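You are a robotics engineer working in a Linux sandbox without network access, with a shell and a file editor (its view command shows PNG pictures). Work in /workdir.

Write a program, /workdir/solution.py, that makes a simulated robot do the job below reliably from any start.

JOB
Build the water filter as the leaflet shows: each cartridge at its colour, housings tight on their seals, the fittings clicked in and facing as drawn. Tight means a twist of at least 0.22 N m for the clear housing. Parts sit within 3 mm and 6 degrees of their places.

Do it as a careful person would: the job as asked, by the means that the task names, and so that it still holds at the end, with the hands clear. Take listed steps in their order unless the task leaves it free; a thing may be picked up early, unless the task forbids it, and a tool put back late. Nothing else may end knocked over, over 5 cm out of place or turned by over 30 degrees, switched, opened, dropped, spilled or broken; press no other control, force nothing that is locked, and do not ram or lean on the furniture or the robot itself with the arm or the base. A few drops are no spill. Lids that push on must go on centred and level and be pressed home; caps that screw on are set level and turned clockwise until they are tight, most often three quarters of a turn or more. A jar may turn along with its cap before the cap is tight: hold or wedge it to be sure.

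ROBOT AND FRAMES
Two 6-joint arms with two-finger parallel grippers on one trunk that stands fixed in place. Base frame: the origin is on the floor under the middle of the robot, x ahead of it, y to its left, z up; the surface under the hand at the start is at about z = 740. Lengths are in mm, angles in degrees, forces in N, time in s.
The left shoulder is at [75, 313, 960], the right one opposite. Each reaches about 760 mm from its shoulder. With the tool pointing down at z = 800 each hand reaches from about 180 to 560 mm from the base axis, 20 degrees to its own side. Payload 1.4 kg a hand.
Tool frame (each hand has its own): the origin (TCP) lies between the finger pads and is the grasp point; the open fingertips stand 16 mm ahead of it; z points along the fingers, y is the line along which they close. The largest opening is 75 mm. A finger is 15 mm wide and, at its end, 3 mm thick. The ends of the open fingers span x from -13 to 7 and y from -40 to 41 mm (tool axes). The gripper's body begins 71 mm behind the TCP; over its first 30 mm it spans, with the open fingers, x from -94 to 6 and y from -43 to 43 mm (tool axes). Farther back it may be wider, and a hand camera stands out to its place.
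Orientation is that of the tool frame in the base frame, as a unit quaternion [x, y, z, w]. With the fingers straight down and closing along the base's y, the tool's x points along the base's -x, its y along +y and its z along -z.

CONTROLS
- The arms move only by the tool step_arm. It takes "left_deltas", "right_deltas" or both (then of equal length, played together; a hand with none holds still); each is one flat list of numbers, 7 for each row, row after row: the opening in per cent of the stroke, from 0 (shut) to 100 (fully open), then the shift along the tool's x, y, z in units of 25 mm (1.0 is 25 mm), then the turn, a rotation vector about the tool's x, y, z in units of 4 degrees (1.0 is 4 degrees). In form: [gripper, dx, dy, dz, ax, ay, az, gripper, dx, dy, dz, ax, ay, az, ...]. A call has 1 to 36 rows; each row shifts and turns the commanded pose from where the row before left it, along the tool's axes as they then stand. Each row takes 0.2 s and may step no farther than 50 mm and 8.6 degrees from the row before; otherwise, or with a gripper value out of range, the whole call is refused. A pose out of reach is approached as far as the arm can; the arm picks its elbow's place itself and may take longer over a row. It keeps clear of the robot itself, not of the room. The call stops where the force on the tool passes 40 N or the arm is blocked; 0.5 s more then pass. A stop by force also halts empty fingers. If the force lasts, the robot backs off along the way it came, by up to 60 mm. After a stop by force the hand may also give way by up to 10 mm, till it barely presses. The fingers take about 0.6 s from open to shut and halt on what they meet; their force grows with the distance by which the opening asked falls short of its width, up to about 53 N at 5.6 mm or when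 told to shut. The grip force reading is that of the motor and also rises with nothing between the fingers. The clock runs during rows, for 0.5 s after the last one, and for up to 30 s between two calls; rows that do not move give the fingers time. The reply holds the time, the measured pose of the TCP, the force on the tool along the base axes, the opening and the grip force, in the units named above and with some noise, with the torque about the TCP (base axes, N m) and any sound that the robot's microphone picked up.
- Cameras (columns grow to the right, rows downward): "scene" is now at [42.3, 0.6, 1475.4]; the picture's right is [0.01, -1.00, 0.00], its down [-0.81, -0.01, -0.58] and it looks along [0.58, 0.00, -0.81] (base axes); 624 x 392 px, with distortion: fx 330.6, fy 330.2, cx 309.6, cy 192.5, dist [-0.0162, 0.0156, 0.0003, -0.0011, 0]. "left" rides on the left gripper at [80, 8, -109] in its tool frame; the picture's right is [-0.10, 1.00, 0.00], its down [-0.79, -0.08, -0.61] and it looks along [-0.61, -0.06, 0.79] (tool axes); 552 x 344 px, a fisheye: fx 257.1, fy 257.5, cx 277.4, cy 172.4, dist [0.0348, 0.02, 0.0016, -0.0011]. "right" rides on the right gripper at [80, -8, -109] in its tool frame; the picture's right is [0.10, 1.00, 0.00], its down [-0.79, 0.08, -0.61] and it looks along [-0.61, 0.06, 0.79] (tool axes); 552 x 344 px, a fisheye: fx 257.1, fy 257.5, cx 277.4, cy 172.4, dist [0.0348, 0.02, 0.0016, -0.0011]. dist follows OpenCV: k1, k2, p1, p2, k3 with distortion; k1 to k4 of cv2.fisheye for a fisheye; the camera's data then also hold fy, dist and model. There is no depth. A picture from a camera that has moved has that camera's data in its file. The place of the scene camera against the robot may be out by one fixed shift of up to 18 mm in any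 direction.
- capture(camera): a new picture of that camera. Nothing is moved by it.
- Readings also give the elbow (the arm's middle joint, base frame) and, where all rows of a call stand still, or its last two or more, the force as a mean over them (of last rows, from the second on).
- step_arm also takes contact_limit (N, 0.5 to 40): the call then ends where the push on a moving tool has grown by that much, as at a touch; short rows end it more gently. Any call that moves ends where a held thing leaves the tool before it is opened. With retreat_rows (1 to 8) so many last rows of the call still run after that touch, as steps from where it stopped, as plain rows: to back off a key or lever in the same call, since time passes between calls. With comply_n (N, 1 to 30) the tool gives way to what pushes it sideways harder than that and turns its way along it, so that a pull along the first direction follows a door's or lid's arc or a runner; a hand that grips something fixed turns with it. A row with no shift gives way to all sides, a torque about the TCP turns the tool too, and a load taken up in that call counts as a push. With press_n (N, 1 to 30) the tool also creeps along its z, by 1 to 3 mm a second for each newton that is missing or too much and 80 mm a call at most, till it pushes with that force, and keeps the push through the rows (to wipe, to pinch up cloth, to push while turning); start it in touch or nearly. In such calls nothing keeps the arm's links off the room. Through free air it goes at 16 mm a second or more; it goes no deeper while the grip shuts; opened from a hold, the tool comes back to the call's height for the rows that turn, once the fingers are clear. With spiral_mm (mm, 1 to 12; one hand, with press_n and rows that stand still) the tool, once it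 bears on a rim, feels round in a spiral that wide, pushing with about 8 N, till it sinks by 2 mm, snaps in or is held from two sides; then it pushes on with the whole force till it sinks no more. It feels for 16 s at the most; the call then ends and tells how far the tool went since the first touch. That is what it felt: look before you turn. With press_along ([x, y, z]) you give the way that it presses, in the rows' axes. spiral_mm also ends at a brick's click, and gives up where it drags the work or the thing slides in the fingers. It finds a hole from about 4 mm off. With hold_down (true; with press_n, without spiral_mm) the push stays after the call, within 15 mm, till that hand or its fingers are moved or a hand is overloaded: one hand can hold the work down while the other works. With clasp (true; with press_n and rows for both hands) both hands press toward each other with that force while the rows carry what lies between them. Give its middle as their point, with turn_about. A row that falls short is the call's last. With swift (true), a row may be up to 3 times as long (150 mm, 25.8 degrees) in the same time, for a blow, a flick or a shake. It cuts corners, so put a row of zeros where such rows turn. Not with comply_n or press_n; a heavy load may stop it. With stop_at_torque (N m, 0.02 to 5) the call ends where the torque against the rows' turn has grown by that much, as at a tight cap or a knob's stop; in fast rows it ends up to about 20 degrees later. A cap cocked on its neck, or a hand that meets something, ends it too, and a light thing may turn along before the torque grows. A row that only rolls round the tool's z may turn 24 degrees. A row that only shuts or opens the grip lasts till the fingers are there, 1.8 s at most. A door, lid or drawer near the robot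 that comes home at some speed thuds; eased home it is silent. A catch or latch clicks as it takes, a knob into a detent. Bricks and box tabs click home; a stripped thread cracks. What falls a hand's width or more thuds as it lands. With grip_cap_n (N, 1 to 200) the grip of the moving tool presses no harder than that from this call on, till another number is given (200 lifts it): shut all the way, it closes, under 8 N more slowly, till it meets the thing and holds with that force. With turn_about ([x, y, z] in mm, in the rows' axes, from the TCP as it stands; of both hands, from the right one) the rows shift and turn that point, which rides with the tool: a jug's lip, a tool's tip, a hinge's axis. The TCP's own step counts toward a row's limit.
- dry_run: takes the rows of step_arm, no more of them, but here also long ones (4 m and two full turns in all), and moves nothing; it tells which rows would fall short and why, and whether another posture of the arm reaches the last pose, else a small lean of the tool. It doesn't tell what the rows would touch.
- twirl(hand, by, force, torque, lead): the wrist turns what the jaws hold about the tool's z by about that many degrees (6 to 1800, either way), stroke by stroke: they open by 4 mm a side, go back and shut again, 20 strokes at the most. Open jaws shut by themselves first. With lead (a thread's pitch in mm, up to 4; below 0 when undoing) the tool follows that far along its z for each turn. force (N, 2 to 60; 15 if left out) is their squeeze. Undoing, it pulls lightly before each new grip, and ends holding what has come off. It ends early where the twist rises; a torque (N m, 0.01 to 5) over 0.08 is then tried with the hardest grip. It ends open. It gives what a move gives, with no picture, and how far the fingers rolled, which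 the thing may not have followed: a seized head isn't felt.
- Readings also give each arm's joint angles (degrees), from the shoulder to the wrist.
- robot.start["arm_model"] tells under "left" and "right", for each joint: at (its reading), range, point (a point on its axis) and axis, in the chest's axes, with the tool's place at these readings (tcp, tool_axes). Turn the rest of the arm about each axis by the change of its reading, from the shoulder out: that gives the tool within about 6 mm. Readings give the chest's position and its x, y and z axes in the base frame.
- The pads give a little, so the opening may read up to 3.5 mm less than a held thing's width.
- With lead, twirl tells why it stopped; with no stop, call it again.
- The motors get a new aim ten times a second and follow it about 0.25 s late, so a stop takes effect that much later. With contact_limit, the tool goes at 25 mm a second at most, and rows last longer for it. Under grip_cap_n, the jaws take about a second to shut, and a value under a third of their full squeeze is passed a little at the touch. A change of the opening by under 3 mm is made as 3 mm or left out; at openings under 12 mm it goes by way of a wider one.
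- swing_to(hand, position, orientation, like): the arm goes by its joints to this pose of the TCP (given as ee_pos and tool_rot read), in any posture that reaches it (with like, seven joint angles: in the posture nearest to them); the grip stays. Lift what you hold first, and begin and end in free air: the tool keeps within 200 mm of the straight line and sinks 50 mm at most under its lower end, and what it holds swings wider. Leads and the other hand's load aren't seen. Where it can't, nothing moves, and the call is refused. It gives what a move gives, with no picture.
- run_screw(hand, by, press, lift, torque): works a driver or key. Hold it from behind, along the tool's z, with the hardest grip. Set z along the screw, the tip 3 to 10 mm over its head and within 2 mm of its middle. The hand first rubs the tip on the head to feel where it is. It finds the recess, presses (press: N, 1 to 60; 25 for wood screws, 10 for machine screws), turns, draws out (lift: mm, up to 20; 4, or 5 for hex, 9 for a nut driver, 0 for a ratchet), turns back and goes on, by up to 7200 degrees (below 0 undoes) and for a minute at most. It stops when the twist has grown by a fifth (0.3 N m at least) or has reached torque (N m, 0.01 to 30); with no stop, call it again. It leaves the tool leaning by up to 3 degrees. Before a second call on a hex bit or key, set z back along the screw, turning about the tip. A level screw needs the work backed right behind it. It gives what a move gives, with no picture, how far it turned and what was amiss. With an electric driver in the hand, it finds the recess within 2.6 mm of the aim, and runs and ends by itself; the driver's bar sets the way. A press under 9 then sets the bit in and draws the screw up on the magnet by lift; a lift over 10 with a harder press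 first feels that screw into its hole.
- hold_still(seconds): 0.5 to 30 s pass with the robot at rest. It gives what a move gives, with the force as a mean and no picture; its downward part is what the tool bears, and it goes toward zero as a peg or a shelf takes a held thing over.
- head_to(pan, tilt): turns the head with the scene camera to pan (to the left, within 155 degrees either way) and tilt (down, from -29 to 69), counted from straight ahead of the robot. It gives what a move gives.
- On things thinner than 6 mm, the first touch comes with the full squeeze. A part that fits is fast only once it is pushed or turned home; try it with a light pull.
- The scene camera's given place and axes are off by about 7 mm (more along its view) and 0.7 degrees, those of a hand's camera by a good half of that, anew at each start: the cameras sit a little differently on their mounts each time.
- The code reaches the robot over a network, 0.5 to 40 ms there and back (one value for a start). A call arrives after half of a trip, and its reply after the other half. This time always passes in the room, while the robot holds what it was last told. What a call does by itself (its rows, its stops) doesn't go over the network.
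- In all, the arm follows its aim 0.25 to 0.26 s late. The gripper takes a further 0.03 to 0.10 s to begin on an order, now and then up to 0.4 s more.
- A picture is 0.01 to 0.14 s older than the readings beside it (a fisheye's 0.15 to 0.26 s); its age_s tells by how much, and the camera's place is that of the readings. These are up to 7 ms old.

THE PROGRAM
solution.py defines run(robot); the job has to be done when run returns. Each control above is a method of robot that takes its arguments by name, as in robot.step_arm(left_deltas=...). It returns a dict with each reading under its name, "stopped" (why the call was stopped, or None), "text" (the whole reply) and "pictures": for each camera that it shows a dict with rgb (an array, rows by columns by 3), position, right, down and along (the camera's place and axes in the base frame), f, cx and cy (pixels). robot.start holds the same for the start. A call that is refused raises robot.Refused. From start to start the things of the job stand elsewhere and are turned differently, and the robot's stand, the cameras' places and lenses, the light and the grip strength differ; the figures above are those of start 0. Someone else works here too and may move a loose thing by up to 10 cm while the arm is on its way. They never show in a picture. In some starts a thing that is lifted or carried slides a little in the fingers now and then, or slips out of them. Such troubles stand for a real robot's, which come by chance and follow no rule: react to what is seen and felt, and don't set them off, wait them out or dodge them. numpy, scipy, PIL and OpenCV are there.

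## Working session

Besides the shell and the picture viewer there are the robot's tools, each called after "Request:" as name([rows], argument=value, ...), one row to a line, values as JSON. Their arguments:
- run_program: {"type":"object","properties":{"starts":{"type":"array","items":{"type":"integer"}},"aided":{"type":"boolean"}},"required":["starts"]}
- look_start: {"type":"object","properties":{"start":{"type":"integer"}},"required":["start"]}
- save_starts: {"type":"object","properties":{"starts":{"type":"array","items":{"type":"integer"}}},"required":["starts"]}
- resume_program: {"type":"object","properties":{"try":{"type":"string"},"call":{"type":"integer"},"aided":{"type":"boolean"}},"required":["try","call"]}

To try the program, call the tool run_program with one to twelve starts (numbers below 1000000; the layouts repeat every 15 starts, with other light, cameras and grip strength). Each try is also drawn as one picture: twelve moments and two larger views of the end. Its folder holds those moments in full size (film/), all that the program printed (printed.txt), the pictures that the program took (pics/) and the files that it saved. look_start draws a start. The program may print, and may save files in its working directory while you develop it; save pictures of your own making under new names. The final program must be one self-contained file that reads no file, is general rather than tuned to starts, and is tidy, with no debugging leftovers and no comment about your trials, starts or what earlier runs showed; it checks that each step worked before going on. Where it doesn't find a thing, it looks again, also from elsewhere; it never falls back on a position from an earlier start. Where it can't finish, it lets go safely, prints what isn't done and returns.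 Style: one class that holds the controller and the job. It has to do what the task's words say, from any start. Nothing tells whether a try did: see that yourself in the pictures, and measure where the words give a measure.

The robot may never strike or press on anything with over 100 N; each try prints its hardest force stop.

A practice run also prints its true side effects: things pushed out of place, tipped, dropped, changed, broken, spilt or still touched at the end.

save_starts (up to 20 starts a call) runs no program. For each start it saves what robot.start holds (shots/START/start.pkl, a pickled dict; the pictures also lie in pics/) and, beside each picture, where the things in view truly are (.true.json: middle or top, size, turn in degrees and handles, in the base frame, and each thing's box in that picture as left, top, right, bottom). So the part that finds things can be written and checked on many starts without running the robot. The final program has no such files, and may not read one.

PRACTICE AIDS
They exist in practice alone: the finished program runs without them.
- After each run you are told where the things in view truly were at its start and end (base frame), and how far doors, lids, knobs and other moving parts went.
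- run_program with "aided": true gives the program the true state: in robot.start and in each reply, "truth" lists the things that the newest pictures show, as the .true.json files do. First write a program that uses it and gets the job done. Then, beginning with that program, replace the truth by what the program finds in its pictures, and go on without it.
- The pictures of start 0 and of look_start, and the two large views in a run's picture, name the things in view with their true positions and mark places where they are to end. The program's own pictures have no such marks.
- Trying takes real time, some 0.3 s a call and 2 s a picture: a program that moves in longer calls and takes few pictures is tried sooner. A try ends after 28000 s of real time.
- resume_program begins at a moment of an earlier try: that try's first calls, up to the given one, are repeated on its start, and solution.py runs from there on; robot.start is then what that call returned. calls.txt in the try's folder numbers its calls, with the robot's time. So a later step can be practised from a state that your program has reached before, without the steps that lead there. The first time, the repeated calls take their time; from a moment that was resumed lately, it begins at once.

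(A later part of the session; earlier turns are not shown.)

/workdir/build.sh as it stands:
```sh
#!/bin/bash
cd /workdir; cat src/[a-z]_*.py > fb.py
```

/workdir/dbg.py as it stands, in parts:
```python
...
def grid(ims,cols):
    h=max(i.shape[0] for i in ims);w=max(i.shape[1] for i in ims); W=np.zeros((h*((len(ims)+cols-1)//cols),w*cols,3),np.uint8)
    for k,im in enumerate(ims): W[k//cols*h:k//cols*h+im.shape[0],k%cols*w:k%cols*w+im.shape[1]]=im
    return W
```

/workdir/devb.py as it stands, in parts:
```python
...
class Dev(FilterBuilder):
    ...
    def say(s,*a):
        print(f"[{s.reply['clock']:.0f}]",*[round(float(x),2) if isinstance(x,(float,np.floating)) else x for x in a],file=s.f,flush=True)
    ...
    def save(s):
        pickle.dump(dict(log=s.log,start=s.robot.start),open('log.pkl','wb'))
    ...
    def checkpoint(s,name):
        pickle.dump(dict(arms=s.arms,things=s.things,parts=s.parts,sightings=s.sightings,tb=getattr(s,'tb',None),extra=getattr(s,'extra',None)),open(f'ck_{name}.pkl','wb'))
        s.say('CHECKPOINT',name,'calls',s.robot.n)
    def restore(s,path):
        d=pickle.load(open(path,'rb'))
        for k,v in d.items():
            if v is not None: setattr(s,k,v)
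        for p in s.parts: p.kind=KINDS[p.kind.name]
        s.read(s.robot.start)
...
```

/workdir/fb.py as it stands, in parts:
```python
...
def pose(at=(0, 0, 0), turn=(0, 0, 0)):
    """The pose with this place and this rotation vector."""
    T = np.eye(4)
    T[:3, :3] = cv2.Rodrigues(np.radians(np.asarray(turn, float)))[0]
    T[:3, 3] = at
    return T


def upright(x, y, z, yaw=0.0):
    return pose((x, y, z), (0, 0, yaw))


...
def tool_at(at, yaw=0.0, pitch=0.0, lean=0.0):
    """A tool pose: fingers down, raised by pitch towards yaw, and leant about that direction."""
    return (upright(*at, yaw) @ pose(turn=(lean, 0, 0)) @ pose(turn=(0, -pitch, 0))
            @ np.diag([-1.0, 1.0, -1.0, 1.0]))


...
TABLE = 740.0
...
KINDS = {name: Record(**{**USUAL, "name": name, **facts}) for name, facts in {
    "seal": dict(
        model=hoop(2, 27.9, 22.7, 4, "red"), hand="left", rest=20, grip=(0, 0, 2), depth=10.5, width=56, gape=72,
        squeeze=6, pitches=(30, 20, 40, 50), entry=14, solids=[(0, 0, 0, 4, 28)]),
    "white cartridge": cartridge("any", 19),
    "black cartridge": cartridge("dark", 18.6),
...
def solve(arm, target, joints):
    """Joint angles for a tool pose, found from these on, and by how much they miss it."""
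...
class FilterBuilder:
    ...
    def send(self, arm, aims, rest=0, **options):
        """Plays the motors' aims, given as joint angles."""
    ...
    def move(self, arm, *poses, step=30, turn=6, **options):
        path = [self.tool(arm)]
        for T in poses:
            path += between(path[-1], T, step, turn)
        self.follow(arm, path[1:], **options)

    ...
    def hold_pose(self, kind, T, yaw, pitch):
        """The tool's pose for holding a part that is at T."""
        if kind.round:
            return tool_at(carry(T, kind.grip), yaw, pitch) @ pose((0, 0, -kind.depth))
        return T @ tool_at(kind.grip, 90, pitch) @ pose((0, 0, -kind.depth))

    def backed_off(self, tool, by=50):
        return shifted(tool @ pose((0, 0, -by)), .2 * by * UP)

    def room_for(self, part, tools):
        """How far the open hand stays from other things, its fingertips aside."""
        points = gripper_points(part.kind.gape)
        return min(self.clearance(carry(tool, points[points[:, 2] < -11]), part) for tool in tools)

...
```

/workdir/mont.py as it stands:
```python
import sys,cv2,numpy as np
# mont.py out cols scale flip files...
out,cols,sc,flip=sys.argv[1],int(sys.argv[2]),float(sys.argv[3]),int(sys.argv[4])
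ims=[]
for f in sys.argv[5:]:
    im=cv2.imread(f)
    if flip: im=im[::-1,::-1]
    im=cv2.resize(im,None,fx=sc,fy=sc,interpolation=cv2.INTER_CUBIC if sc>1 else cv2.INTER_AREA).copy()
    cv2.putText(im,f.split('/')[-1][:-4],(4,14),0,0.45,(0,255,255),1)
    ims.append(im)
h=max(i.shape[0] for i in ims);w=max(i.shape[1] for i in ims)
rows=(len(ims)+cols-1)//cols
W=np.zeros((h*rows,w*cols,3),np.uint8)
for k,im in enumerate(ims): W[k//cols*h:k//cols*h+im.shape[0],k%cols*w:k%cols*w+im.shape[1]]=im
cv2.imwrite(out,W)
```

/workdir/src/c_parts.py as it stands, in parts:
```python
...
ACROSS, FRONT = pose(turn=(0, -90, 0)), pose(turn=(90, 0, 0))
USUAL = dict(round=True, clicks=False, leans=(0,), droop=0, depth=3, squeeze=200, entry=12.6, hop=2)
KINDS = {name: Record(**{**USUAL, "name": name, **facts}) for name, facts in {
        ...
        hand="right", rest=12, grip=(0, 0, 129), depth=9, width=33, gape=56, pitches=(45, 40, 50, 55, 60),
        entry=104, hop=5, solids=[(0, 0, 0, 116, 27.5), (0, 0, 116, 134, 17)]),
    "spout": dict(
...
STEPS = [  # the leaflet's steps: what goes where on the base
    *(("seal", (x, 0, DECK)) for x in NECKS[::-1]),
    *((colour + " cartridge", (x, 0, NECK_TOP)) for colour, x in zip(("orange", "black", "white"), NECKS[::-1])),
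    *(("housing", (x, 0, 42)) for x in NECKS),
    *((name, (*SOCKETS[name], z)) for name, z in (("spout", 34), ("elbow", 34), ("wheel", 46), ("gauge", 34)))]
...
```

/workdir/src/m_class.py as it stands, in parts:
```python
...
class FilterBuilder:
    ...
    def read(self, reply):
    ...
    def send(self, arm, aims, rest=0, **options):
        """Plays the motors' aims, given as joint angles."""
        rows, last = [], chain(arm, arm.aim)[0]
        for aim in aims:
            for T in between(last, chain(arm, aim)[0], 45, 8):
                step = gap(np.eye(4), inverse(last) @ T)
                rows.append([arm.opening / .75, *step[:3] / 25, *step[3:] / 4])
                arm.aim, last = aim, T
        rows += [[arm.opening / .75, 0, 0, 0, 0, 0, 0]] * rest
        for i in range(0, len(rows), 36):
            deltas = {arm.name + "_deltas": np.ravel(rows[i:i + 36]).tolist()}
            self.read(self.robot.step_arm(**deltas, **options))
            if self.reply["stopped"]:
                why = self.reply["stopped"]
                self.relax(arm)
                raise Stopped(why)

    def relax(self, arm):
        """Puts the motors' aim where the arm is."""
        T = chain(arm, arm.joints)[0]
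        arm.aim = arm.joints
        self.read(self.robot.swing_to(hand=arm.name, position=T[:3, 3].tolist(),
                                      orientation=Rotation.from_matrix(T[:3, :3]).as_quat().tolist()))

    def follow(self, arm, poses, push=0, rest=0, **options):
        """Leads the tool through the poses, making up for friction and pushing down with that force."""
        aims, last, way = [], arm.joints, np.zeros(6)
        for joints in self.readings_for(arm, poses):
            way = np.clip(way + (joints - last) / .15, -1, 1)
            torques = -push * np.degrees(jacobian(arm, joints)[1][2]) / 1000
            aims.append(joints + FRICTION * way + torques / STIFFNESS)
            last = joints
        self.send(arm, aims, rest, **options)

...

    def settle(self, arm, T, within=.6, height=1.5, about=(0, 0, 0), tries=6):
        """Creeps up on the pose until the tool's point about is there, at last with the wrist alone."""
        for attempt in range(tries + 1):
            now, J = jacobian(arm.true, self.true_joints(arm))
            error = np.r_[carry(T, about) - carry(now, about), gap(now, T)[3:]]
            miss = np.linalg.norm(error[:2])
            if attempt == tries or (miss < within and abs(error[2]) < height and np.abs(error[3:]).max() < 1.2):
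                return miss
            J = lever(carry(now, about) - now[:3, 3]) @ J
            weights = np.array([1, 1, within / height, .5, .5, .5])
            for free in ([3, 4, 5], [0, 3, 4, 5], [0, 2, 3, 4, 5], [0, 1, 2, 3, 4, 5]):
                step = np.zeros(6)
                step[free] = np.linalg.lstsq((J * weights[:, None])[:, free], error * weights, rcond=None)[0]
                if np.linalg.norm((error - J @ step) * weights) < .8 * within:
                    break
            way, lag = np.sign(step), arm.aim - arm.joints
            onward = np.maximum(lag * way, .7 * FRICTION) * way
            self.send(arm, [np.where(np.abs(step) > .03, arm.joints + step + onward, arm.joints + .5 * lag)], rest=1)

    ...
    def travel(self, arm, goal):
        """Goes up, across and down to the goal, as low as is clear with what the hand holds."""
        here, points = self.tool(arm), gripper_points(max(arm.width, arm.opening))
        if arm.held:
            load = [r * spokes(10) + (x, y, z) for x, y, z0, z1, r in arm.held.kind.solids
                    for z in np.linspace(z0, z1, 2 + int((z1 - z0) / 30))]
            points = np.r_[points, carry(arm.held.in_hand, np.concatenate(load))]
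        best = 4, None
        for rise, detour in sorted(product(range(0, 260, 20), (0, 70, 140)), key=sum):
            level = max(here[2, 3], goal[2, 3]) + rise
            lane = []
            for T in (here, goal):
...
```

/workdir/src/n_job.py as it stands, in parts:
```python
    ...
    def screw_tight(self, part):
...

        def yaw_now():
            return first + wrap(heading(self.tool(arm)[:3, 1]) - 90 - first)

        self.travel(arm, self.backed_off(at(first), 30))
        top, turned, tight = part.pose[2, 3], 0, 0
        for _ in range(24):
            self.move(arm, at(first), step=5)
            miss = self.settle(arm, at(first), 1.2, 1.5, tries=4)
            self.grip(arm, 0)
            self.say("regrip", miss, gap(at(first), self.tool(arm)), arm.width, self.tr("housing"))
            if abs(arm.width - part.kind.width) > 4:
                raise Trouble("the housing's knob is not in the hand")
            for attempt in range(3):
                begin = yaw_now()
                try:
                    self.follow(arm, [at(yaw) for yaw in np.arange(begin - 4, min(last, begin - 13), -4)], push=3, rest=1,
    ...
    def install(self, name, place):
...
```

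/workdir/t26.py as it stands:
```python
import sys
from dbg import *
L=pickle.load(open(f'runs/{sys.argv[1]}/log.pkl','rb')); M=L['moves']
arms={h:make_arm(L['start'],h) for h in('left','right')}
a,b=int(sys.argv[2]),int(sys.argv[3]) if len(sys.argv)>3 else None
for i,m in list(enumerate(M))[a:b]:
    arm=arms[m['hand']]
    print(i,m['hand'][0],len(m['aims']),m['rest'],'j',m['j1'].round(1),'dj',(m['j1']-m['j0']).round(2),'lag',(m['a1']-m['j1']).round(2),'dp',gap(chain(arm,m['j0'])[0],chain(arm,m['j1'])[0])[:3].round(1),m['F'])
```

```bash
cd /workdir && python3 t26.py 029_start7 0 36 | cut -c1-200; python3 t26.py 029_start7 100 106 | cut -c1-200
```

```text
0 r 13 0 j [ 4.3 41.2 52.7 73.3 88.7  0.1] dj [ 33.93  39.37 -48.45  -1.73  -0.97  29.89] lag [ 0.05  1.42 -1.67  1.16  0.53  0.23] dp [243.4 180.3 -27.8] [-3.9, -0.7, -1.5]
1 r 2 0 j [ 4.5 41.1 58.9 68.1 88.6  0.1] dj [ 0.12 -0.1   6.22 -5.17 -0.11  0.  ] lag [ 0.25 -0.9  -0.43 -0.43  0.1   0.41] dp [ -1.3   1.2 -26.6] [1.3, -0.7, -0.3]
2 r 0 1 j [ 4.5 41.1 58.9 68.1 88.6 -0. ] dj [ 0.01 -0.04  0.03 -0.01 -0.   -0.1 ] lag [ 0.24 -0.86 -0.46 -0.42  0.11  0.51] dp [-0.  -0.   0.2] [2.8, 0.3, 0.2]
3 r 11 0 j [ 12.6   3.3 127.1  -5.1 108.2  15.3] dj [  8.1  -37.72  68.2  -73.18  19.6   15.3 ] lag [ 0.39 -0.73  0.74 -1.25  0.6   0.32] dp [-23.1  14.    7.8] [1.6, 0.7, 0.4]
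4 r 1 0 j [ 13.    4.  128.1  -7.5 108.9  15.3] dj [ 0.46  0.65  1.01 -2.38  0.69  0.  ] lag [-0.05  0.67  0.45 -0.15  0.04  0.21] dp [ 1.3  1.8 -4.3] [-0.1, -0.2, 0.7]
5 r 0 1 j [ 13.    4.  128.1  -7.4 108.9  15.3] dj [ 0.   -0.01 -0.02  0.09 -0.    0.  ] lag [-0.06  0.68  0.47 -0.24  0.04  0.21] dp [-0.1 -0.  -0. ] [-0.2, -0.8, 1.7]
6 r 4 0 j [ 10.8  14.  125.1 -14.3 107.4  14.3] dj [-2.24 10.05 -2.99 -6.9  -1.49 -1.  ] lag [-0.41  0.4  -0.69 -0.25 -1.04 -0.6 ] dp [ 30.   -7.8 -34.7] [-3.1, 0.2, -0.2]
7 r 3 0 j [  9.6  16.4 124.  -15.7 106.3  13.6] dj [-1.19  2.39 -1.11 -1.4  -1.1  -0.7 ] lag [ 0.    0.48 -0.71 -0.34 -0.44 -0.37] dp [ 8.4 -5.6 -7.5] [-0.8, -0.4, 0.8]
8 r 1 1 j [ 10.   16.3 122.9 -14.6 107.2  13.7] dj [ 0.39 -0.08 -1.09  1.11  0.9   0.1 ] lag [ 0.22  0.32 -0.65  0.58  0.14  0.14] dp [2.5 1.1 4.7] [-0.8, -0.4, -0.4]
9 r 1 1 j [ 10.3  16.3 122.9 -14.  106.9  13.7] dj [ 0.28 -0.01 -0.04  0.58 -0.3   0.  ] lag [ 0.19  0.17 -0.29  0.51 -0.34  0.07] dp [-1.7  2.9 -1.5] [0.6, -0.1, 0.1]
10 r 0 2 j [ 10.3  16.4 122.9 -13.9 106.9  13.7] dj [ 0.01  0.03 -0.02  0.09 -0.01  0.  ] lag [ 0.18  0.14 -0.27  0.42 -0.33  0.07] dp [-0.2  0.1 -0.3] [-1.3, 0.1, -1.1]
11 r 1 0 j [ 10.2  16.3 122.9 -13.9 106.9  13.7] dj [-0.08 -0.01 -0.01 -0.   -0.01  0.  ] lag [ 0.08  0.01  0.01  0.    0.01 -0.  ] dp [ 0.1 -0.6  0.1] [0.1, -0.7, -0.2]
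12 r 8 0 j [ 10.   13.1 119.9  -5.6 106.8  13.6] dj [-0.2  -3.27 -2.94  8.34 -0.09 -0.11] lag [ 0.07 -1.34 -1.11 -0.43 -0.05  0.01] dp [-6.2 -2.6 20.8] [-0.1, 0.0, -2.6]
13 r 0 1 j [ 10.   13.1 119.9  -5.6 106.9  13.6] dj [ 0.02  0.01 -0.01 -0.01  0.09  0.  ] lag [ 0.04 -1.35 -1.1  -0.42 -0.14  0.  ] dp [ 0. -0.  0.] [-0.3, -0.1, -2.2]
14 r 5 0 j [  9.6   6.4  93.8  29.2 106.4  13.3] dj [ -0.44  -6.65 -26.09  34.79  -0.49  -0.3 ] lag [-0.02 -0.63 -0.75 -1.02 -0.12 -0.13] dp [ -4.6  -3.2 138. ] [0.9, 0.2, -2.8]
15 r 14 0 j [41.3 28.3 68.3 25.7 89.6  0.6] dj [ 31.67  21.88 -25.5   -3.48 -16.79 -12.7 ] lag [ 0.18  0.61 -1.47 -0.34 -0.68 -0.37] dp [-25.4 341.    3.5] [0.0, -0.6, -0.7]
16 r 1 0 j [41.6 28.3 72.9 21.2 89.8  0.7] dj [ 0.37  0.01  4.6  -4.5   0.18  0.11] lag [ 0.15 -1.35  0.1  -1.74 -0.82 -0.36] dp [ -1.1   3.4 -20.6] [1.0, 0.7, 0.4]
17 r 0 1 j [41.6 28.3 72.9 21.2 89.7  0.7] dj [-0.02  0.    0.01  0.01 -0.09 -0.  ] lag [ 0.17 -1.35  0.09 -1.75 -0.73 -0.36] dp [-0.1  0.  -0.1] [1.4, -0.1, -0.6]
18 r 2 0 j [41.6 28.4 74.4 18.6 89.4  0.7] dj [-0.05  0.08  1.49 -2.6  -0.29 -0.  ] lag [-0.18  0.25 -0.49 -0.15 -0.45 -0.34] dp [ 2.4  2.6 -3.9] [0.1, 0.0, -0.3]
19 r 1 1 j [41.4 28.4 74.  19.5 89.3  0.7] dj [-0.15  0.   -0.41  0.89 -0.12  0.  ] lag [-0.08  0.12 -1.11 -0.11 -0.49 -0.47] dp [-0.3 -1.8  0.3] [-1.1, -1.1, -0.8]
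20 r 1 1 j [41.6 28.3 73.8 19.6 89.   0.6] dj [ 0.15 -0.07 -0.18  0.11 -0.29 -0.1 ] lag [ 0.09  0.13 -1.59 -0.81 -0.24 -0.49] dp [-1.4  1.7  1.7] [-0.5, -1.1, -2.1]
21 r 1 1 j [41.6 28.4 73.8 19.2 89.5  0.5] dj [ 0.02  0.08 -0.05 -0.44  0.5  -0.1 ] lag [ 0.03 -0.01 -0.74 -1.32  0.15 -0.43] dp [2.  0.  1.1] [0.5, 0.1, -0.7]
22 r 1 1 j [41.6 28.4 73.8 19.2 89.5  0.5] dj [ 0.01 -0.01  0.01  0.01 -0.    0.  ] lag [ 0.01  0.   -0.37 -1.91  0.08  0.23] dp [-0.1  0.  -0. ] [0.1, 1.0, -0.3]
23 r 1 1 j [41.5 28.4 73.9 18.7 89.4  0.5] dj [-0.12 -0.03  0.1  -0.49 -0.09 -0.  ] lag [ 0.13  0.03 -0.29 -2.02  0.13  0.28] dp [ 1.4 -0.   1.1] [-0.4, -0.6, -0.9]
24 r 1 1 j [41.6 28.4 73.8 18.7 89.4  0.6] dj [ 0.11  0.02 -0.04  0.05 -0.    0.1 ] lag [-0.05 -0.01 -0.11 -2.27 -0.44  0.27] dp [-0.8  0.9 -0.1] [1.0, -0.9, -1.4]
25 r 9 1 j [41.4 28.4 77.  17.  89.4  0.6] dj [-0.13  0.02  3.14 -1.75  0.01 -0.  ] lag [ 0.06 -0.04  0.28 -1.92 -0.02 -0.02] dp [ -2.1  -3.6 -18.4] [0.8, 0.2, -1.3]
26 r 13 0 j [41.7 31.8 90.1 -0.  89.5  0.6] dj [  0.23   3.39  13.09 -17.     0.09   0.  ] lag [ 0.23  0.7   0.69 -1.69  0.38  0.23] dp [  0.5   3.3 -77.4] [-1.8, -1.1, -0.4]
27 r 1 1 j [41.7 31.7 90.8 -1.3 89.5  0.7] dj [ 0.04 -0.08  0.75 -1.27 -0.01  0.1 ] lag [ 0.07  0.43 -0.4  -1.37 -0.31  0.22] dp [ 0.   0.7 -0.7] [-0.4, -1.1, -0.6]
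28 r 1 1 j [41.7 31.7 90.8 -1.5 89.6  0.7] dj [-0.04  0.   -0.02 -0.21  0.11 -0.  ] lag [ 0.08  0.21 -0.18 -1.74  0.25  0.11] dp [ 1.  -0.1  0.8] [-0.5, 0.0, -1.6]
29 r 1 1 j [41.6 31.7 90.8 -2.1 89.3  0.7] dj [-0.04 -0.02 -0.01 -0.6  -0.32  0.  ] lag [ 0.08  0.13 -0.08 -1.49 -0.11  0.05] dp [1.  1.6 2.3] [0.9, 0.5, -1.5]
30 r 8 1 j [41.7 32.7 92.1 -3.5 89.4  0.7] dj [ 0.07  1.02  1.32 -1.39  0.11 -0.  ] lag [ 0.16  2.13  1.36  1.99  0.49 -0.02] dp [ -1.9  -1.2 -15.3] [-2.8, -1.4, 5.8]
31 r 0 2 j [41.7 33.2 92.2 -2.  89.4  0.7] dj [ 0.01  0.5   0.09  1.49 -0.    0.  ] lag [ 0.15  1.62  1.27  0.5   0.49 -0.02] dp [ -3.8  -3.2 -10.2] [-0.2, -0.5, 1.0]
32 r 5 0 j [41.7 22.3 99.6  1.6 89.4  0.7] dj [ -0.01 -10.9    7.43   3.62   0.    -0.  ] lag [-0.02 -1.08  0.43  0.75 -0.04 -0.02] dp [-29.5 -26.4  37.3] [2.5, 2.2, 0.6]
33 r 2 0 j [41.5 19.2 91.5 13.2 89.3  0.7] dj [-0.24 -3.13 -8.12 11.6  -0.09 -0.  ] lag [-0.07 -0.4  -1.93  1.23 -0.29 -0.21] dp [-1.5 -4.  52.3] [0.4, 1.0, -1.3]
34 r 19 0 j [-27.6 -12.3 114.3  46.4  85.3  -6.4] dj [-69.08 -31.54  22.83  33.17  -4.01  -7.1 ] lag [-0.36 -0.15 -0.83  1.39 -0.5  -0.52] dp [-123.1 -487.5  -10. ] [-1.4, 1.4, -1.3]
35 l 16 0 j [24.3 38.9 53.  69.7 88.3 -2.3] dj [ 55.89  35.21 -48.82  -7.04  -0.6   29.7 ] lag [0.05 0.13 0.54 0.06 0.46 0.19] dp [ 228.2 -339.2   -1.2] [0.6, 0.8, -0.5]
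100 l 5 0 j [26.1 26.1 78.3 47.3 93.7  7.7] dj [ 0.5  -6.9  -1.41  8.49  0.1   0.5 ] lag [ 0.26 -0.75 -0.73  0.64  0.61  0.24] dp [-24.5   7.1  51.9] [-1.6, 0.8, -1.6]
101 l 0 1 j [26.1 26.1 78.3 47.3 93.7  7.7] dj [ 0.01 -0.02 -0.01 -0.   -0.    0.  ] lag [ 0.25 -0.74 -0.72  0.64  0.61  0.24] dp [ 0.  -0.1  0.2] [0.0, 0.0, -0.9]
102 l 2 0 j [26.  26.3 71.  54.7 93.7  7.6] dj [-0.12  0.19 -7.31  7.4   0.01 -0.1 ] lag [ 0.05  1.13 -1.82  1.24 -0.03  0.03] dp [-1.3  1.8 30.5] [-3.0, 2.7, -1.6]
103 l 15 0 j [-28.4 -12.9 113.9  50.8  85.5  -8.2] dj [-54.35 -39.2   42.89  -3.91  -8.22 -15.79] lag [-0.05 -0.21  0.43  0.24 -0.43 -0.11] dp [-160.5  328.9    4.8] [1.3, -0.4, 0.5]
104 r 9 0 j [-6.3 41.9 49.5 75.5 89.1  0.2] dj [ 21.55  53.96 -64.25  28.87   3.92   6.8 ] lag [ 0.36  0.18  0.63  0.5  -0.61  0.07] dp [177.4  87.9 -33.6] [-4.7, 0.0, -1.3]
105 r 2 0 j [-6.1 40.9 58.6 67.8 89.1  0.2] dj [ 0.24 -1.    9.11 -7.69 -0.01  0.  ] lag [ 0.45 -1.66  1.57 -0.64 -0.45  0.02] dp [  0.1   1.9 -32.3] [5.2, -0.9, 0.9]
```

```bash
cd /workdir && cat > solution.py <<'E'
import sys; sys.path.insert(0,'/workdir')
from devb import *
def run(robot):
    d=Dev(robot)
    try:
        arm=d.arms['right']
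        d.move(arm,tool_at((260,-440,990)))
        d.move(arm,tool_at((500,-341,1000),10,45))
        for j in (2,1,3):
          for inc in (.3,):
            d.send(arm,[arm.joints],rest=1)
            j0=arm.joints.copy(); a=j0.copy(); o=[]
            for sg,n in ((1,12),(-1,22),(1,16)):
                for i in range(n):
                    a=a.copy(); a[j]+=sg*inc
                    d.send(arm,[a],rest=0)
                    o.append(f'{a[j]-j0[j]:.1f}:{arm.joints[j]-j0[j]:.2f}')
            d.say('J',j+1,j0.round(0),' '.join(o))
    except Exception: d.say(traceback.format_exc())
    finally: d.save()
E
```

```text
(no output)
```

Request:
run_program(starts=[7], aided=true)

```text
start 7: the program ran to its end; ended at 115 s after 155 calls; force stops 0; side effects: none; picture: runs/030_start7/film.png
truly, at the start (base frame, mm): filter base middle [513.0, 5.0, 770.0], turned -84.0 degrees; red seal middle [355.0, 423.0, 762.0], turned -87.0 degrees; sediment cartridge middle [543.0, 349.0, 802.0], turned -87.0 degrees; red seal middle [360.0, 340.0, 762.0], turned -87.0 degrees; carbon cartridge middle [548.0, 265.0, 802.0], turned -87.0 degrees; red seal middle [364.0, 256.0, 762.0], turned -87.0 degrees; mineral cartridge middle [539.0, 433.0, 802.0], turned -87.0 degrees; clear housing middle [535.0, -257.0, 819.0], turned -92.0 degrees; clear housing middle [532.0, -341.0, 819.0], turned -92.0 degrees; clear housing middle [529.0, -425.0, 819.0], turned -92.0 degrees; inlet elbow middle [448.0, 403.0, 776.0], turned -87.0 degrees; pressure gauge middle [454.0, 294.0, 787.0], turned -87.0 degrees; swan-neck spout middle [413.0, -306.0, 827.0], turned -92.0 degrees; tap wheel middle [409.0, -407.0, 764.0], turned -92.0 degrees; housing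 board middle [472.0, -339.0, 754.0], turned -92.0 degrees; cartridge board middle [451.0, 344.0, 754.0], turned -87.0 degrees
truly, at the end (base frame, mm): filter base middle [513.0, 5.0, 770.0], turned -84.0 degrees; red seal middle [355.0, 423.0, 762.0], turned -87.0 degrees; sediment cartridge middle [543.0, 349.0, 802.0], turned -87.0 degrees; red seal middle [360.0, 340.0, 762.0], turned -87.0 degrees; carbon cartridge middle [548.0, 265.0, 802.0], turned -87.0 degrees; red seal middle [364.0, 256.0, 762.0], turned -87.0 degrees; mineral cartridge middle [539.0, 433.0, 802.0], turned -87.0 degrees; clear housing middle [535.0, -257.0, 819.0], turned -92.0 degrees; clear housing middle [532.0, -341.0, 819.0], turned -92.0 degrees; clear housing middle [529.0, -425.0, 819.0], turned -92.0 degrees; inlet elbow middle [448.0, 403.0, 776.0], turned -87.0 degrees; pressure gauge middle [454.0, 294.0, 787.0], turned -87.0 degrees; swan-neck spout middle [413.0, -306.0, 827.0], turned -92.0 degrees; tap wheel middle [409.0, -407.0, 764.0], turned -92.0 degrees; housing board middle [472.0, -339.0, 754.0], turned -92.0 degrees; cartridge board middle [451.0, 344.0, 754.0], turned -87.0 degrees
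```

```bash
cd /workdir && cat $(ls -d runs/* | tail -1)/out.txt
```

```text
[40] J 3 [ -9.   9.  99.  29.  77. -14.] 0.3:0.00 0.6:0.07 0.9:0.41 1.2:1.09 1.5:1.09 1.8:1.80 2.1:2.00 2.4:2.03 2.7:2.84 3.0:2.87 3.3:2.91 3.6:3.38 3.3:3.37 3.0:3.38 2.7:3.22 2.4:3.02 2.1:2.10 1.8:2.10 1.5:1.96 1.2:2.02 0.9:1.78 0.6:1.31 0.3:0.74 0.0:0.55 -0.3:0.40 -0.6:-0.10 -0.9:-0.16 -1.2:-0.62 -1.5:-0.90 -1.8:-1.12 -2.1:-1.67 -2.4:-1.83 -2.7:-1.90 -3.0:-2.62 -2.7:-2.60 -2.4:-2.59 -2.1:-2.59 -1.8:-2.38 -1.5:-2.01 -1.2:-1.40 -0.9:-1.12 -0.6:-1.10 -0.3:-1.02 0.0:-1.00 0.3:-0.29 0.6:-0.26 0.9:0.43 1.2:0.52 1.5:1.08 1.8:1.61
[78] J 2 [ -9.   9. 101.  29.  77. -14.] 0.3:0.03 0.6:0.01 0.9:0.00 1.2:0.32 1.5:0.39 1.8:1.04 2.1:1.03 2.4:1.58 2.7:1.70 3.0:2.08 3.3:2.09 3.6:2.43 3.3:2.41 3.0:2.39 2.7:2.38 2.4:2.34 2.1:2.41 1.8:2.35 1.5:2.21 1.2:1.98 0.9:1.49 0.6:1.48 0.3:0.90 0.0:0.86 -0.3:0.52 -0.6:0.30 -0.9:-0.29 -1.2:-0.70 -1.5:-0.71 -1.8:-1.28 -2.1:-1.49 -2.4:-1.70 -2.7:-1.97 -3.0:-2.12 -2.7:-2.09 -2.4:-2.12 -2.1:-2.09 -1.8:-2.08 -1.5:-2.02 -1.2:-2.05 -0.9:-1.73 -0.6:-1.51 -0.3:-1.19 0.0:-0.86 0.3:-0.74 0.6:-0.37 0.9:0.19 1.2:0.19 1.5:0.39 1.8:0.60
[115] J 4 [ -9.  10. 101.  30.  77. -14.] 0.3:0.01 0.6:0.41 0.9:0.71 1.2:0.90 1.5:1.02 1.8:1.22 2.1:1.52 2.4:2.52 2.7:2.52 3.0:3.00 3.3:3.02 3.6:3.53 3.3:3.52 3.0:3.40 2.7:2.93 2.4:2.92 2.1:2.33 1.8:2.32 1.5:2.02 1.2:1.68 0.9:1.49 0.6:1.48 0.3:0.81 -0.0:0.71 -0.3:0.81 -0.6:0.04 -0.9:0.04 -1.2:-0.78 -1.5:-0.96 -1.8:-0.97 -2.1:-1.01 -2.4:-1.58 -2.7:-1.58 -3.0:-2.19 -2.7:-2.19 -2.4:-2.20 -2.1:-2.09 -1.8:-2.10 -1.5:-1.49 -1.2:-0.99 -0.9:-0.79 -0.6:-0.78 -0.3:-0.28 -0.0:-0.28 0.3:0.21 0.6:0.92 0.9:0.92 1.2:0.92 1.5:1.31 1.8:1.59
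```

```bash
cd /workdir && python3 - <<'E'
p='src/m_class.py'; s=open(p).read()
s=s.replace('''                why = self.reply["stopped"]
                self.relax(arm)
''','''                why = self.reply["stopped"]
                self.relax(arm)
''')
s=s.replace('''        """Goes up, across and down to the goal, as low as is clear with what the hand holds."""
''','''        """Goes up, across and down to the goal, as low as is clear with what the hand holds."""
        self.relax(arm)
''')
s=s.replace("within=.6, height=1.5, about=(0, 0, 0), tries=6","within=.6, height=2.5, about=(0, 0, 0), tries=10")
s=s.replace('''        aims, last, way = [], arm.joints, np.zeros(6)
''','''        aims, last, way = [], arm.joints, np.zeros(6)
        push -= arm.held.kind.weight if arm.held else 0
''')
open(p,'w').write(s)
p='src/c_parts.py'; s=open(p).read()
s=s.replace("entry=12.6, hop=2)","entry=12.6, hop=2, weight=0)").replace("entry=104, hop=5,","entry=104, hop=5, weight=1,")
open(p,'w').write(s)
p='src/n_job.py'; s=open(p).read()
s=s.replace("miss = self.settle(arm, at(first), 1.2, 1.5, tries=4)","miss = self.settle(arm, at(first), 1.2, 2)")
open(p,'w').write(s)
E
./build.sh
cat > solution.py <<'E'
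import sys; sys.path.insert(0,'/workdir')
from devb import *
def run(robot):
    d=Dev(robot); d.restore('/workdir/runs/029_start7/ck_6.pkl'); d.robot.n=417
    try:
        for i,(name,at) in enumerate(STEPS):
            if i<7: continue
            d.install(name,pose(at)); d.checkpoint(f'{i}')
    except Exception: d.say(traceback.format_exc())
    finally: d.save()
E
```

```text
(no output)
```

Request:
resume_program(try="029_start7", call=417, aided=true)

```text
start 7: the program ran to its end; ended at 962 s after 245 calls; force stops 0; side effects: none; picture: runs/031_start7/film.png
truly, at the start (base frame, mm): filter base middle [513.0, 5.0, 770.0], turned -84.0 degrees; red seal middle [355.0, 423.0, 762.0], turned -87.0 degrees; sediment cartridge middle [543.0, 349.0, 802.0], turned -87.0 degrees; red seal middle [360.0, 340.0, 762.0], turned -87.0 degrees; carbon cartridge middle [548.0, 265.0, 802.0], turned -87.0 degrees; red seal middle [364.0, 256.0, 762.0], turned -87.0 degrees; mineral cartridge middle [539.0, 433.0, 802.0], turned -87.0 degrees; clear housing middle [535.0, -257.0, 819.0], turned -92.0 degrees; clear housing middle [532.0, -341.0, 819.0], turned -92.0 degrees; clear housing middle [529.0, -425.0, 819.0], turned -92.0 degrees; inlet elbow middle [448.0, 403.0, 776.0], turned -87.0 degrees; pressure gauge middle [454.0, 294.0, 787.0], turned -87.0 degrees; swan-neck spout middle [413.0, -306.0, 827.0], turned -92.0 degrees; tap wheel middle [409.0, -407.0, 764.0], turned -92.0 degrees; housing board middle [472.0, -339.0, 754.0], turned -92.0 degrees; cartridge board middle [451.0, 344.0, 754.0], turned -87.0 degrees
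truly, at the end (base frame, mm): filter base middle [513.0, 5.0, 770.0], turned -85.0 degrees; red seal middle [505.0, 89.0, 774.0], turned -135.0 degrees; sediment cartridge middle [505.0, 89.0, 836.0], turned -120.0 degrees; red seal middle [513.0, 4.0, 774.0], turned -129.0 degrees; carbon cartridge middle [513.0, 4.0, 836.0], turned -115.0 degrees; red seal middle [521.0, -80.0, 774.0], turned -118.0 degrees; mineral cartridge middle [521.0, -80.0, 836.0], turned -142.0 degrees; clear housing middle [505.0, 89.0, 843.0], turned -47.0 degrees; clear housing middle [513.0, 5.0, 843.0], turned -66.0 degrees; clear housing middle [521.0, -80.0, 843.0], turned -59.0 degrees; inlet elbow middle [448.0, 403.0, 776.0], turned -87.0 degrees; pressure gauge middle [454.0, 294.0, 787.0], turned -87.0 degrees; swan-neck spout middle [413.0, -306.0, 827.0], turned -92.0 degrees; tap wheel middle [409.0, -407.0, 764.0], turned -92.0 degrees; housing board middle [472.0, -339.0, 754.0], turned -92.0 degrees; cartridge board middle [452.0, 344.0, 754.0], turned -87.0 degrees
```

```bash
cd /workdir && cat $(ls -d runs/* | tail -1)/out.txt | grep -v regrip | cut -c1-220
```

```text
[560] locate housing 0.66 [-0.25  0.81 -0.93  0.22  0.55  0.  ]
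[560] plan housing namespace(cost=1.6, pitch=45, pick=np.float64(9.955141332261775), put=np.float64(33.463246778346225))
[564] locate housing 0.69 [-0.48 -0.2   1.7  -0.18  0.19 -0.  ]
[573] gripped 0.1 [-0.26 -0.07 -1.96  0.2   0.14  0.06] 32.7 53.8
[577] in hand 0.57 83 [ 1.32 -0.69  0.24 -0.52 -0.4   0.  ] 32.7
[584] in hand 0.4 89 [-0.55  4.04 -3.74 -0.91  3.29  0.  ] 32.7
[584] base 0.19 3 [ 0.02 -0.21 -0.05 -0.   -0.   -0.  ]
[587] over (0, 0) 0.69 6.56 [([-84.4, -0.6, 103.0], 0, 37), ([5.9, -1.5, 223.0], 3, 17)]
[590] down 0 -12.16 [1.4 1.7 0.2] [([-84.4, -0.6, 103.0], 0, 37), ([4.8, -2.4, 204.0], 3, 16)]
[596] seated -1.28 [0.1 1.2 1.2] [([-84.4, -0.6, 103.0], 0, 37), ([4.5, -5.4, 112.0], 3, 17)]
[599] strokes right 44 83.46 -16.54
[602] locate housing 0.64 [-0.61 -0.97 -0.5  -0.49  0.32 -0.  ]
[617] stroke 99.57 99.57 0 [([-84.4, -0.6, 103.0], 0, 37), ([0.0, 0.0, 109.0], 0, -74)] 
[632] stroke 99.81 199.39 0 [([-84.4, -0.6, 103.0], 0, 37), ([0.0, 0.0, 108.0], 0, -174)] 
[649] stroke 99.29 298.67 0 [([-84.4, -0.6, 103.0], 0, 37), ([0.0, 0.0, 107.0], 0, 86)] 
[667] stroke 99.45 398.13 0 [([-84.4, -0.6, 103.0], 0, 37), ([0.0, 0.0, 106.0], 0, -14)] 
[683] stroke 100.02 498.15 0 [([-84.4, -0.6, 103.0], 0, 37), ([0.0, 0.0, 105.0], 0, -116)] 
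[710] stroke 99.35 597.5 0 [([-84.4, -0.6, 103.0], 0, 37), ([0.0, 0.0, 104.0], 0, 145)] 
[728] stroke 100.22 697.72 0 [([-84.4, -0.6, 103.0], 0, 37), ([0.0, 0.0, 104.0], 0, 45)] 
[741] stroke 23.39 721.11 1 [([-84.4, -0.6, 103.0], 0, 37), ([0.0, 0.0, 103.0], 0, 20)] 
[742] stroke 1.5 722.6 2 [([-84.4, -0.6, 103.0], 0, 37), ([0.0, 0.0, 103.0], 0, 19)] 
[746] DONE housing [([-84.4, -0.6, 103.0], 0, 37), ([0.0, 0.0, 103.0], 0, 19)] 
[746] CHECKPOINT 7 calls 530
[753] locate housing 0.71 [ 0.67  0.14 -0.25  0.1   0.7   0.  ]
[753] plan housing namespace(cost=0.0, pitch=45, pick=np.float64(-16.219052820665254), put=np.float64(24.95959322623598))
[757] locate housing 0.69 [-0.4   0.11  1.01 -0.1   0.08  0.  ]
[763] gripped 0.69 [ 0.94  0.06 -0.77 -0.22  0.35 -0.13] 32.7 53.5
[766] in hand 0.55 84 [ 0.28 -0.25 -0.12  0.03  0.5   0.  ] 32.7
[773] in hand 0.58 85 [ 1.43  0.77  0.09 -0.01 -0.07 -0.  ] 32.7
[773] base 0.51 25 [ 0.63  2.33  0.72  0.03  0.01 -0.13]
[774] over (0, 0) 0.4 5.38 [([-84.4, -0.6, 103.0], 0, 37), ([0.0, 0.0, 103.0], 0, 19), ([85.5, 1.6, 218.0], 0, 34)]
[777] down 0 -9.73 [ 2.1  0.6 -0.5] [([-84.4, -0.6, 103.0], 0, 37), ([0.0, 0.0, 103.0], 0, 19), ([86.4, 0.5, 202.0], 0, 34)]
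[786] seated -0.23 [-1.8 -0.8  6. ] [([-84.4, -0.6, 103.0], 0, 37), ([0.0, 0.0, 103.0], 0, 19), ([85.4, 0.6, 109.0], 0, 34)]
[789] strokes right 30 74.96 -25.04
[793] locate housing 0.56 [-0.74 -0.19 -0.96 -0.15  0.28 -0.  ]
[815] stroke 99.61 99.61 0 [([-84.4, -0.6, 103.0], 0, 37), ([0.0, 0.0, 103.0], 0, 19), ([85.4, 0.6, 109.0], 0, -65)] 
[831] stroke 99.35 198.96 0 [([-84.4, -0.6, 103.0], 0, 37), ([0.0, 0.0, 103.0], 0, 19), ([85.4, 0.6, 108.0], 0, -165)] 
[848] stroke 100.19 299.15 0 [([-84.4, -0.6, 103.0], 0, 37), ([0.0, 0.0, 103.0], 0, 19), ([85.4, 0.6, 107.0], 0, 95)] 
[866] stroke 100.01 399.17 0 [([-84.4, -0.6, 103.0], 0, 37), ([0.0, 0.0, 103.0], 0, 19), ([85.4, 0.6, 106.0], 0, -7)] 
[893] stroke 100.12 499.29 0 [([-84.4, -0.6, 103.0], 0, 38), ([0.0, 0.0, 103.0], 0, 19), ([85.4, 0.6, 105.0], 0, -107)] 
[918] stroke 100.29 599.58 0 [([-84.4, -0.6, 103.0], 0, 38), ([0.0, 0.0, 103.0], 0, 19), ([85.4, 0.6, 104.0], 0, 152)] 
[940] stroke 101.13 700.71 0 [([-84.4, -0.6, 104.0], 0, 38), ([0.1, 1.0, 104.0], 0, 19), ([85.5, 1.6, 104.0], 0, 50)] 
[951] stroke 23.43 724.14 1 [([-84.4, -0.6, 103.0], 0, 38), ([0.0, 0.0, 103.0], 0, 19), ([85.4, 0.6, 103.0], 0, 27)] 
[953] stroke 1.33 725.48 2 [([-84.4, -0.6, 103.0], 0, 38), ([0.0, 0.0, 103.0], 0, 19), ([85.4, 0.6, 103.0], 0, 26)] 
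[957] DONE housing [([-84.4, -0.6, 103.0], 0, 38), ([0.0, 0.0, 103.0], 0, 19), ([85.4, 0.6, 103.0], 0, 26)] 
[957] CHECKPOINT 8 calls 658
[962] locate spout 0.53 [-4.47 -0.82 -0.1  -0.7   0.21 -1.28]
[962] Traceback (most recent call last):
  File "solution.py", line 8, in run
    d.install(name,pose(at)); d.checkpoint(f'{i}')
    ~~~~~~~~~^^^^^^^^^^^^^^^
  File "/workdir/fb.py", line 1145, in install
    way = self.pick(arm, part, self.things["base"] @ place)
  File "/workdir/fb.py", line 968, in pick
    way = self.plan(arm, part, goal)
  File "/workdir/fb.py", line 959, in plan
    raise Trouble(f"the {kind.name} cannot be reached")
fb.Trouble: the spout cannot be reached
```

```bash
cd /workdir && ls runs/031_start7/v*.png && python3 mont.py tmp/m.png 2 0.7 0 runs/031_start7/v002_held.png runs/031_start7/v003_held.png runs/031_start7/v009_held.png runs/031_start7/v012_locate.png
```

```text
runs/031_start7/v000_locate.png
runs/031_start7/v001_locate.png
runs/031_start7/v002_held.png
runs/031_start7/v003_held.png
runs/031_start7/v003_hover.png
runs/031_start7/v004_locate.png
runs/031_start7/v005_after.png
runs/031_start7/v006_locate.png
runs/031_start7/v007_locate.png
runs/031_start7/v008_held.png
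runs/031_start7/v009_held.png
runs/031_start7/v009_hover.png
runs/031_start7/v010_locate.png
runs/031_start7/v011_after.png
runs/031_start7/v012_locate.png
```

View /workdir/tmp/m.png

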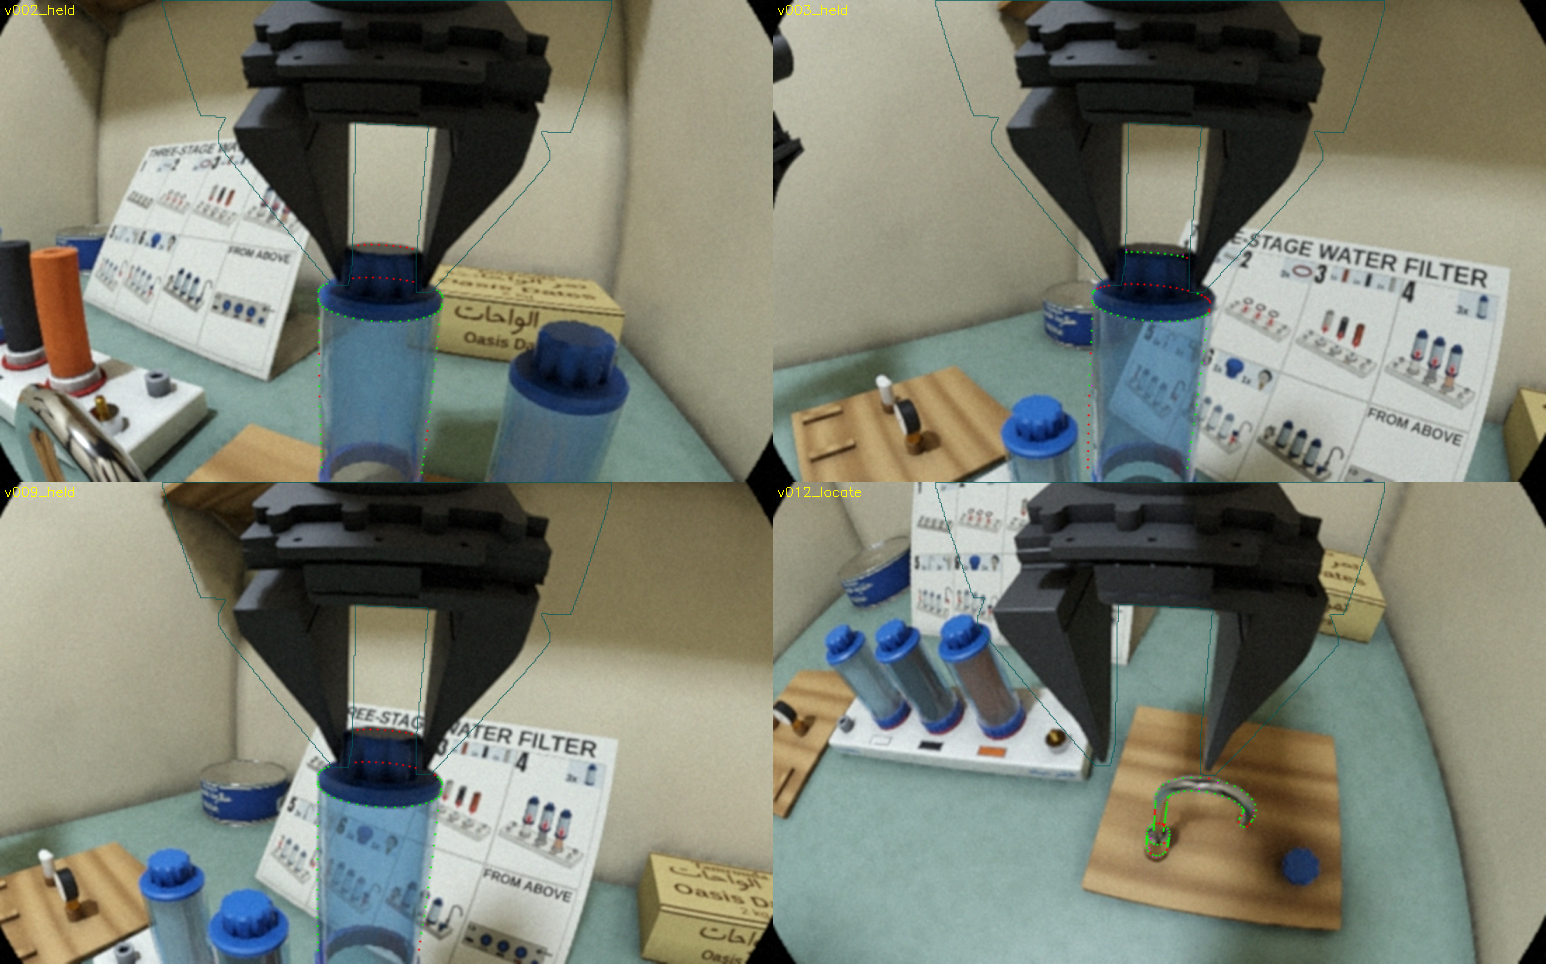

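```bash
cd /workdir && cat > off.py <<'E'
"offline builder from the truth of a saved start"
import json,glob
from dbg import *
class Off(FilterBuilder):
    def __init__(s,n):
        st=pickle.load(open(f'shots/{n}/start.pkl','rb'))
        class R: start=st
        super().__init__(R)
        s.T=json.load(open(glob.glob(f'shots/{n}/**/*scene*.true.json',recursive=True)[0]))
        if isinstance(s.T,dict): s.T=s.T.get('things',s.T)
        for t in s.T:
            nm=t['name']
            k={'filter base':'base','cartridge board':'left','housing board':'right'}.get(nm)
            if k: s.things[k]=upright(*t['centre'][:2],TABLE,t['yaw'])
        for hand,items in (('left',[('seal',(-84,-90)),('seal',(0,-90)),('seal',(84,-90))]),('right',[])): pass
        for t in s.T:
            nm={'red seal':'seal','sediment cartridge':'white cartridge','carbon cartridge':'black cartridge','mineral cartridge':'orange cartridge','clear housing':'housing','inlet elbow':'elbow','pressure gauge':'gauge','swan-neck spout':'spout','tap wheel':'wheel'}.get(t['name'])
            if nm:
                T=upright(*t['centre'][:2],TABLE+KINDS[nm].rest,t['yaw'])@pose(({'spout':-26,'elbow':8.5}.get(nm,0),0,0))
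                s.parts.append(Record(kind=KINDS[nm],pose=T,state='loose',in_hand=None))
    def say(s,*a): pass
    def upto(s,k):
        for name,at in STEPS[:k]:
            p=min((p for p in s.parts if p.kind.name==name and p.state=='loose'),key=lambda p:abs(p.pose[1,3]))
            p.pose=s.things['base']@pose(at); p.state='set'
E
cat > t28.py <<'E'
from off import *
for n in range(15):
    o=Off(n); o.upto(9); arm=o.arms['right']
    if n==0: print(arm.limits.T)
    ps=[p for p in o.parts if p.kind.name=='spout']
    if not ps: print(n,'no spout'); continue
    p=ps[0]; goal=o.things['base']@pose(STEPS[9][1])
    out=[]
    for T in (p.pose,goal):
        for pitch in (45,57):
            tool=o.hold_pose(p.kind,T,0,pitch)
            j,miss=solve(arm.true,o.backed_off(tool),np.array([0,35,80,20,90,0.0]))
            j2,miss2=solve(arm.true,tool,j)
            out.append(f'{j[1:5].round()}{j2[1:5].round()} {max(miss,miss2):.0f} r{o.room_for(p,[tool,o.backed_off(tool)]):.0f}')
    print(n,p.pose[:2,3].round(),*out,sep=' | ')
E
python3 t28.py | sed 's/\.//g; s/  */ /g'
```

```text
[[-148 -88 2 -88 2 -118]
 [ 173 118 175 88 178 118]]
0 | [ 410 -232] | [ 0 151 -13 106][ 18 147 -27 104] 0 r43 | [ 4 164 -41 112][ 23 157 -54 108] 0 r21 | [ 32 103 2 99][44 95 -2 98] 0 r-0 | [ 30 119 -24 101][ 42 108 -26 100] 0 r1
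1 | [ 400 -299] | [ -5 156 -15 82][ 15 152 -31 84] 0 r43 | [ -1 170 -45 79][ 22 162 -59 81] 0 r21 | [ 25 114 -1 105][ 37 107 -6 104] 0 r-0 | [ 24 128 -25 110][ 36 119 -29 108] 0 r1
2 | [ 390 -272] | [ -7 158 -15 95][ 14 154 -32 95] 0 r43 | [ -3 172 -45 98][ 21 164 -61 96] 0 r21 | [ 23 115 9 121][ 33 112 -0 119] 0 r-0 | [ 22 127 -12 130][ 33 122 -21 127] 0 r1
3 | [ 393 -280] | [ -6 158 -15 98][ 14 154 -31 97] 0 r43 | [ -2 171 -44 102][ 21 163 -60 100] 0 r21 | [ 17 125 -2 111][ 29 120 -10 109] 0 r-0 | [ 17 138 -25 118][ 30 131 -33 115] 0 r1
4 | [ 410 -302] | [ -2 155 -16 87][ 16 150 -31 88] 0 r43 | [ 1 168 -46 86][ 23 160 -59 87] 0 r21 | [ 27 110 3 110][ 38 104 -3 109] 0 r-0 | [ 26 124 -21 116][ 37 116 -26 114] 0 r1
5 | [ 409 -272] | [ -2 154 -16 97][ 17 150 -30 96] 0 r43 | [ 2 168 -45 100][ 23 160 -58 98] 0 r21 | [ 28 110 -0 102][ 39 102 -5 101] 0 r-0 | [ 26 125 -25 106][ 38 115 -28 105] 0 r1
6 | [ 397 -275] | [ -5 157 -15 97][ 15 153 -31 96] 0 r43 | [ -1 170 -45 100][ 22 162 -60 98] 0 r21 | [ 26 113 -1 103][ 38 106 -6 102] 0 r-0 | [ 24 127 -26 107][ 37 118 -30 105] 0 r1
7 | [ 414 -280] | [ -1 154 -16 96][ 17 149 -30 95] 0 r43 | [ 3 167 -45 98][ 23 159 -58 96] 0 r21 | [ 27 110 -1 99][ 39 103 -6 99] 0 r-0 | [ 26 125 -26 102][ 38 116 -29 101] 0 r1
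8 | [ 386 -260] | [ -7 158 -14 102][ 13 154 -31 100] 0 r43 | [ -3 171 -43 107][ 21 164 -60 104] 0 r21 | [ 20 121 0 112][ 31 116 -8 110] 0 r-0 | [ 19 134 -23 119][ 31 127 -30 116] 0 r1
9 | [ 399 -285] | [ -4 156 -15 100][ 15 152 -30 99] 0 r43 | [ -1 169 -44 105][ 22 162 -59 102] 0 r21 | [ 23 117 -2 103][ 35 111 -8 102] 0 r-0 | [ 22 132 -27 108][ 34 123 -32 106] 0 r1
10 | [ 395 -263] | [ -5 156 -14 103][ 15 152 -30 102] 0 r43 | [ -1 169 -42 109][ 22 162 -58 106] 0 r21 | [ 20 120 1 113][ 32 115 -6 112] 0 r-0 | [ 20 133 -22 121][ 32 126 -29 118] 0 r1
11 | [ 389 -295] | [ -8 159 -15 85][ 13 155 -32 86] 0 r43 | [ -3 173 -45 83][ 21 165 -62 85] 0 r21 | [ 25 113 -2 100][ 37 107 -7 99] 0 r-0 | [ 24 128 -27 103][ 37 119 -31 102] 0 r1
12 | [ 394 -288] | [ -6 158 -16 93][ 14 154 -32 93] 0 r43 | [ -2 172 -45 95][ 22 163 -61 94] 0 r21 | [ 24 115 -2 103][ 36 108 -8 102] 0 r-0 | [ 23 130 -27 107][ 36 120 -31 105] 0 r1
13 | [ 412 -243] | [ -1 153 -15 100][ 18 148 -29 98] 0 r43 | [ 3 166 -44 104][ 23 158 -56 101] 0 r21 | [ 27 111 1 106][ 38 104 -5 105] 0 r-0 | [ 25 125 -24 112][ 37 117 -28 109] 0 r1
14 | [ 399 -292] | [ -5 157 -16 93][ 15 152 -31 92] 0 r43 | [ -1 170 -46 94][ 22 162 -60 93] 0 r21 | [ 27 110 2 108][ 39 103 -4 106] 0 r-0 | [ 26 124 -23 113][ 38 115 -27 111] 0 r1
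```

```bash
cd /workdir && cat > t29.py <<'E'
from dbg import *
L=pickle.load(open('runs/031_start7/log.pkl','rb'))['log']
ims=[]
for i in (0,1,7,8):
    rgb=L[i]['pic']['rgb'][::-1,::-1,::-1]
    x0={0:180,1:170,7:170,8:170}[i]
    ims.append(cv2.resize(np.clip(rgb[130:344,x0:x0+190]*1.3,0,255).astype(np.uint8),None,fx=2.2,fy=2.2,interpolation=cv2.INTER_CUBIC))
cv2.imwrite('tmp/m.png',grid(ims,4))
E
python3 t29.py
```

```text
(no output)
```

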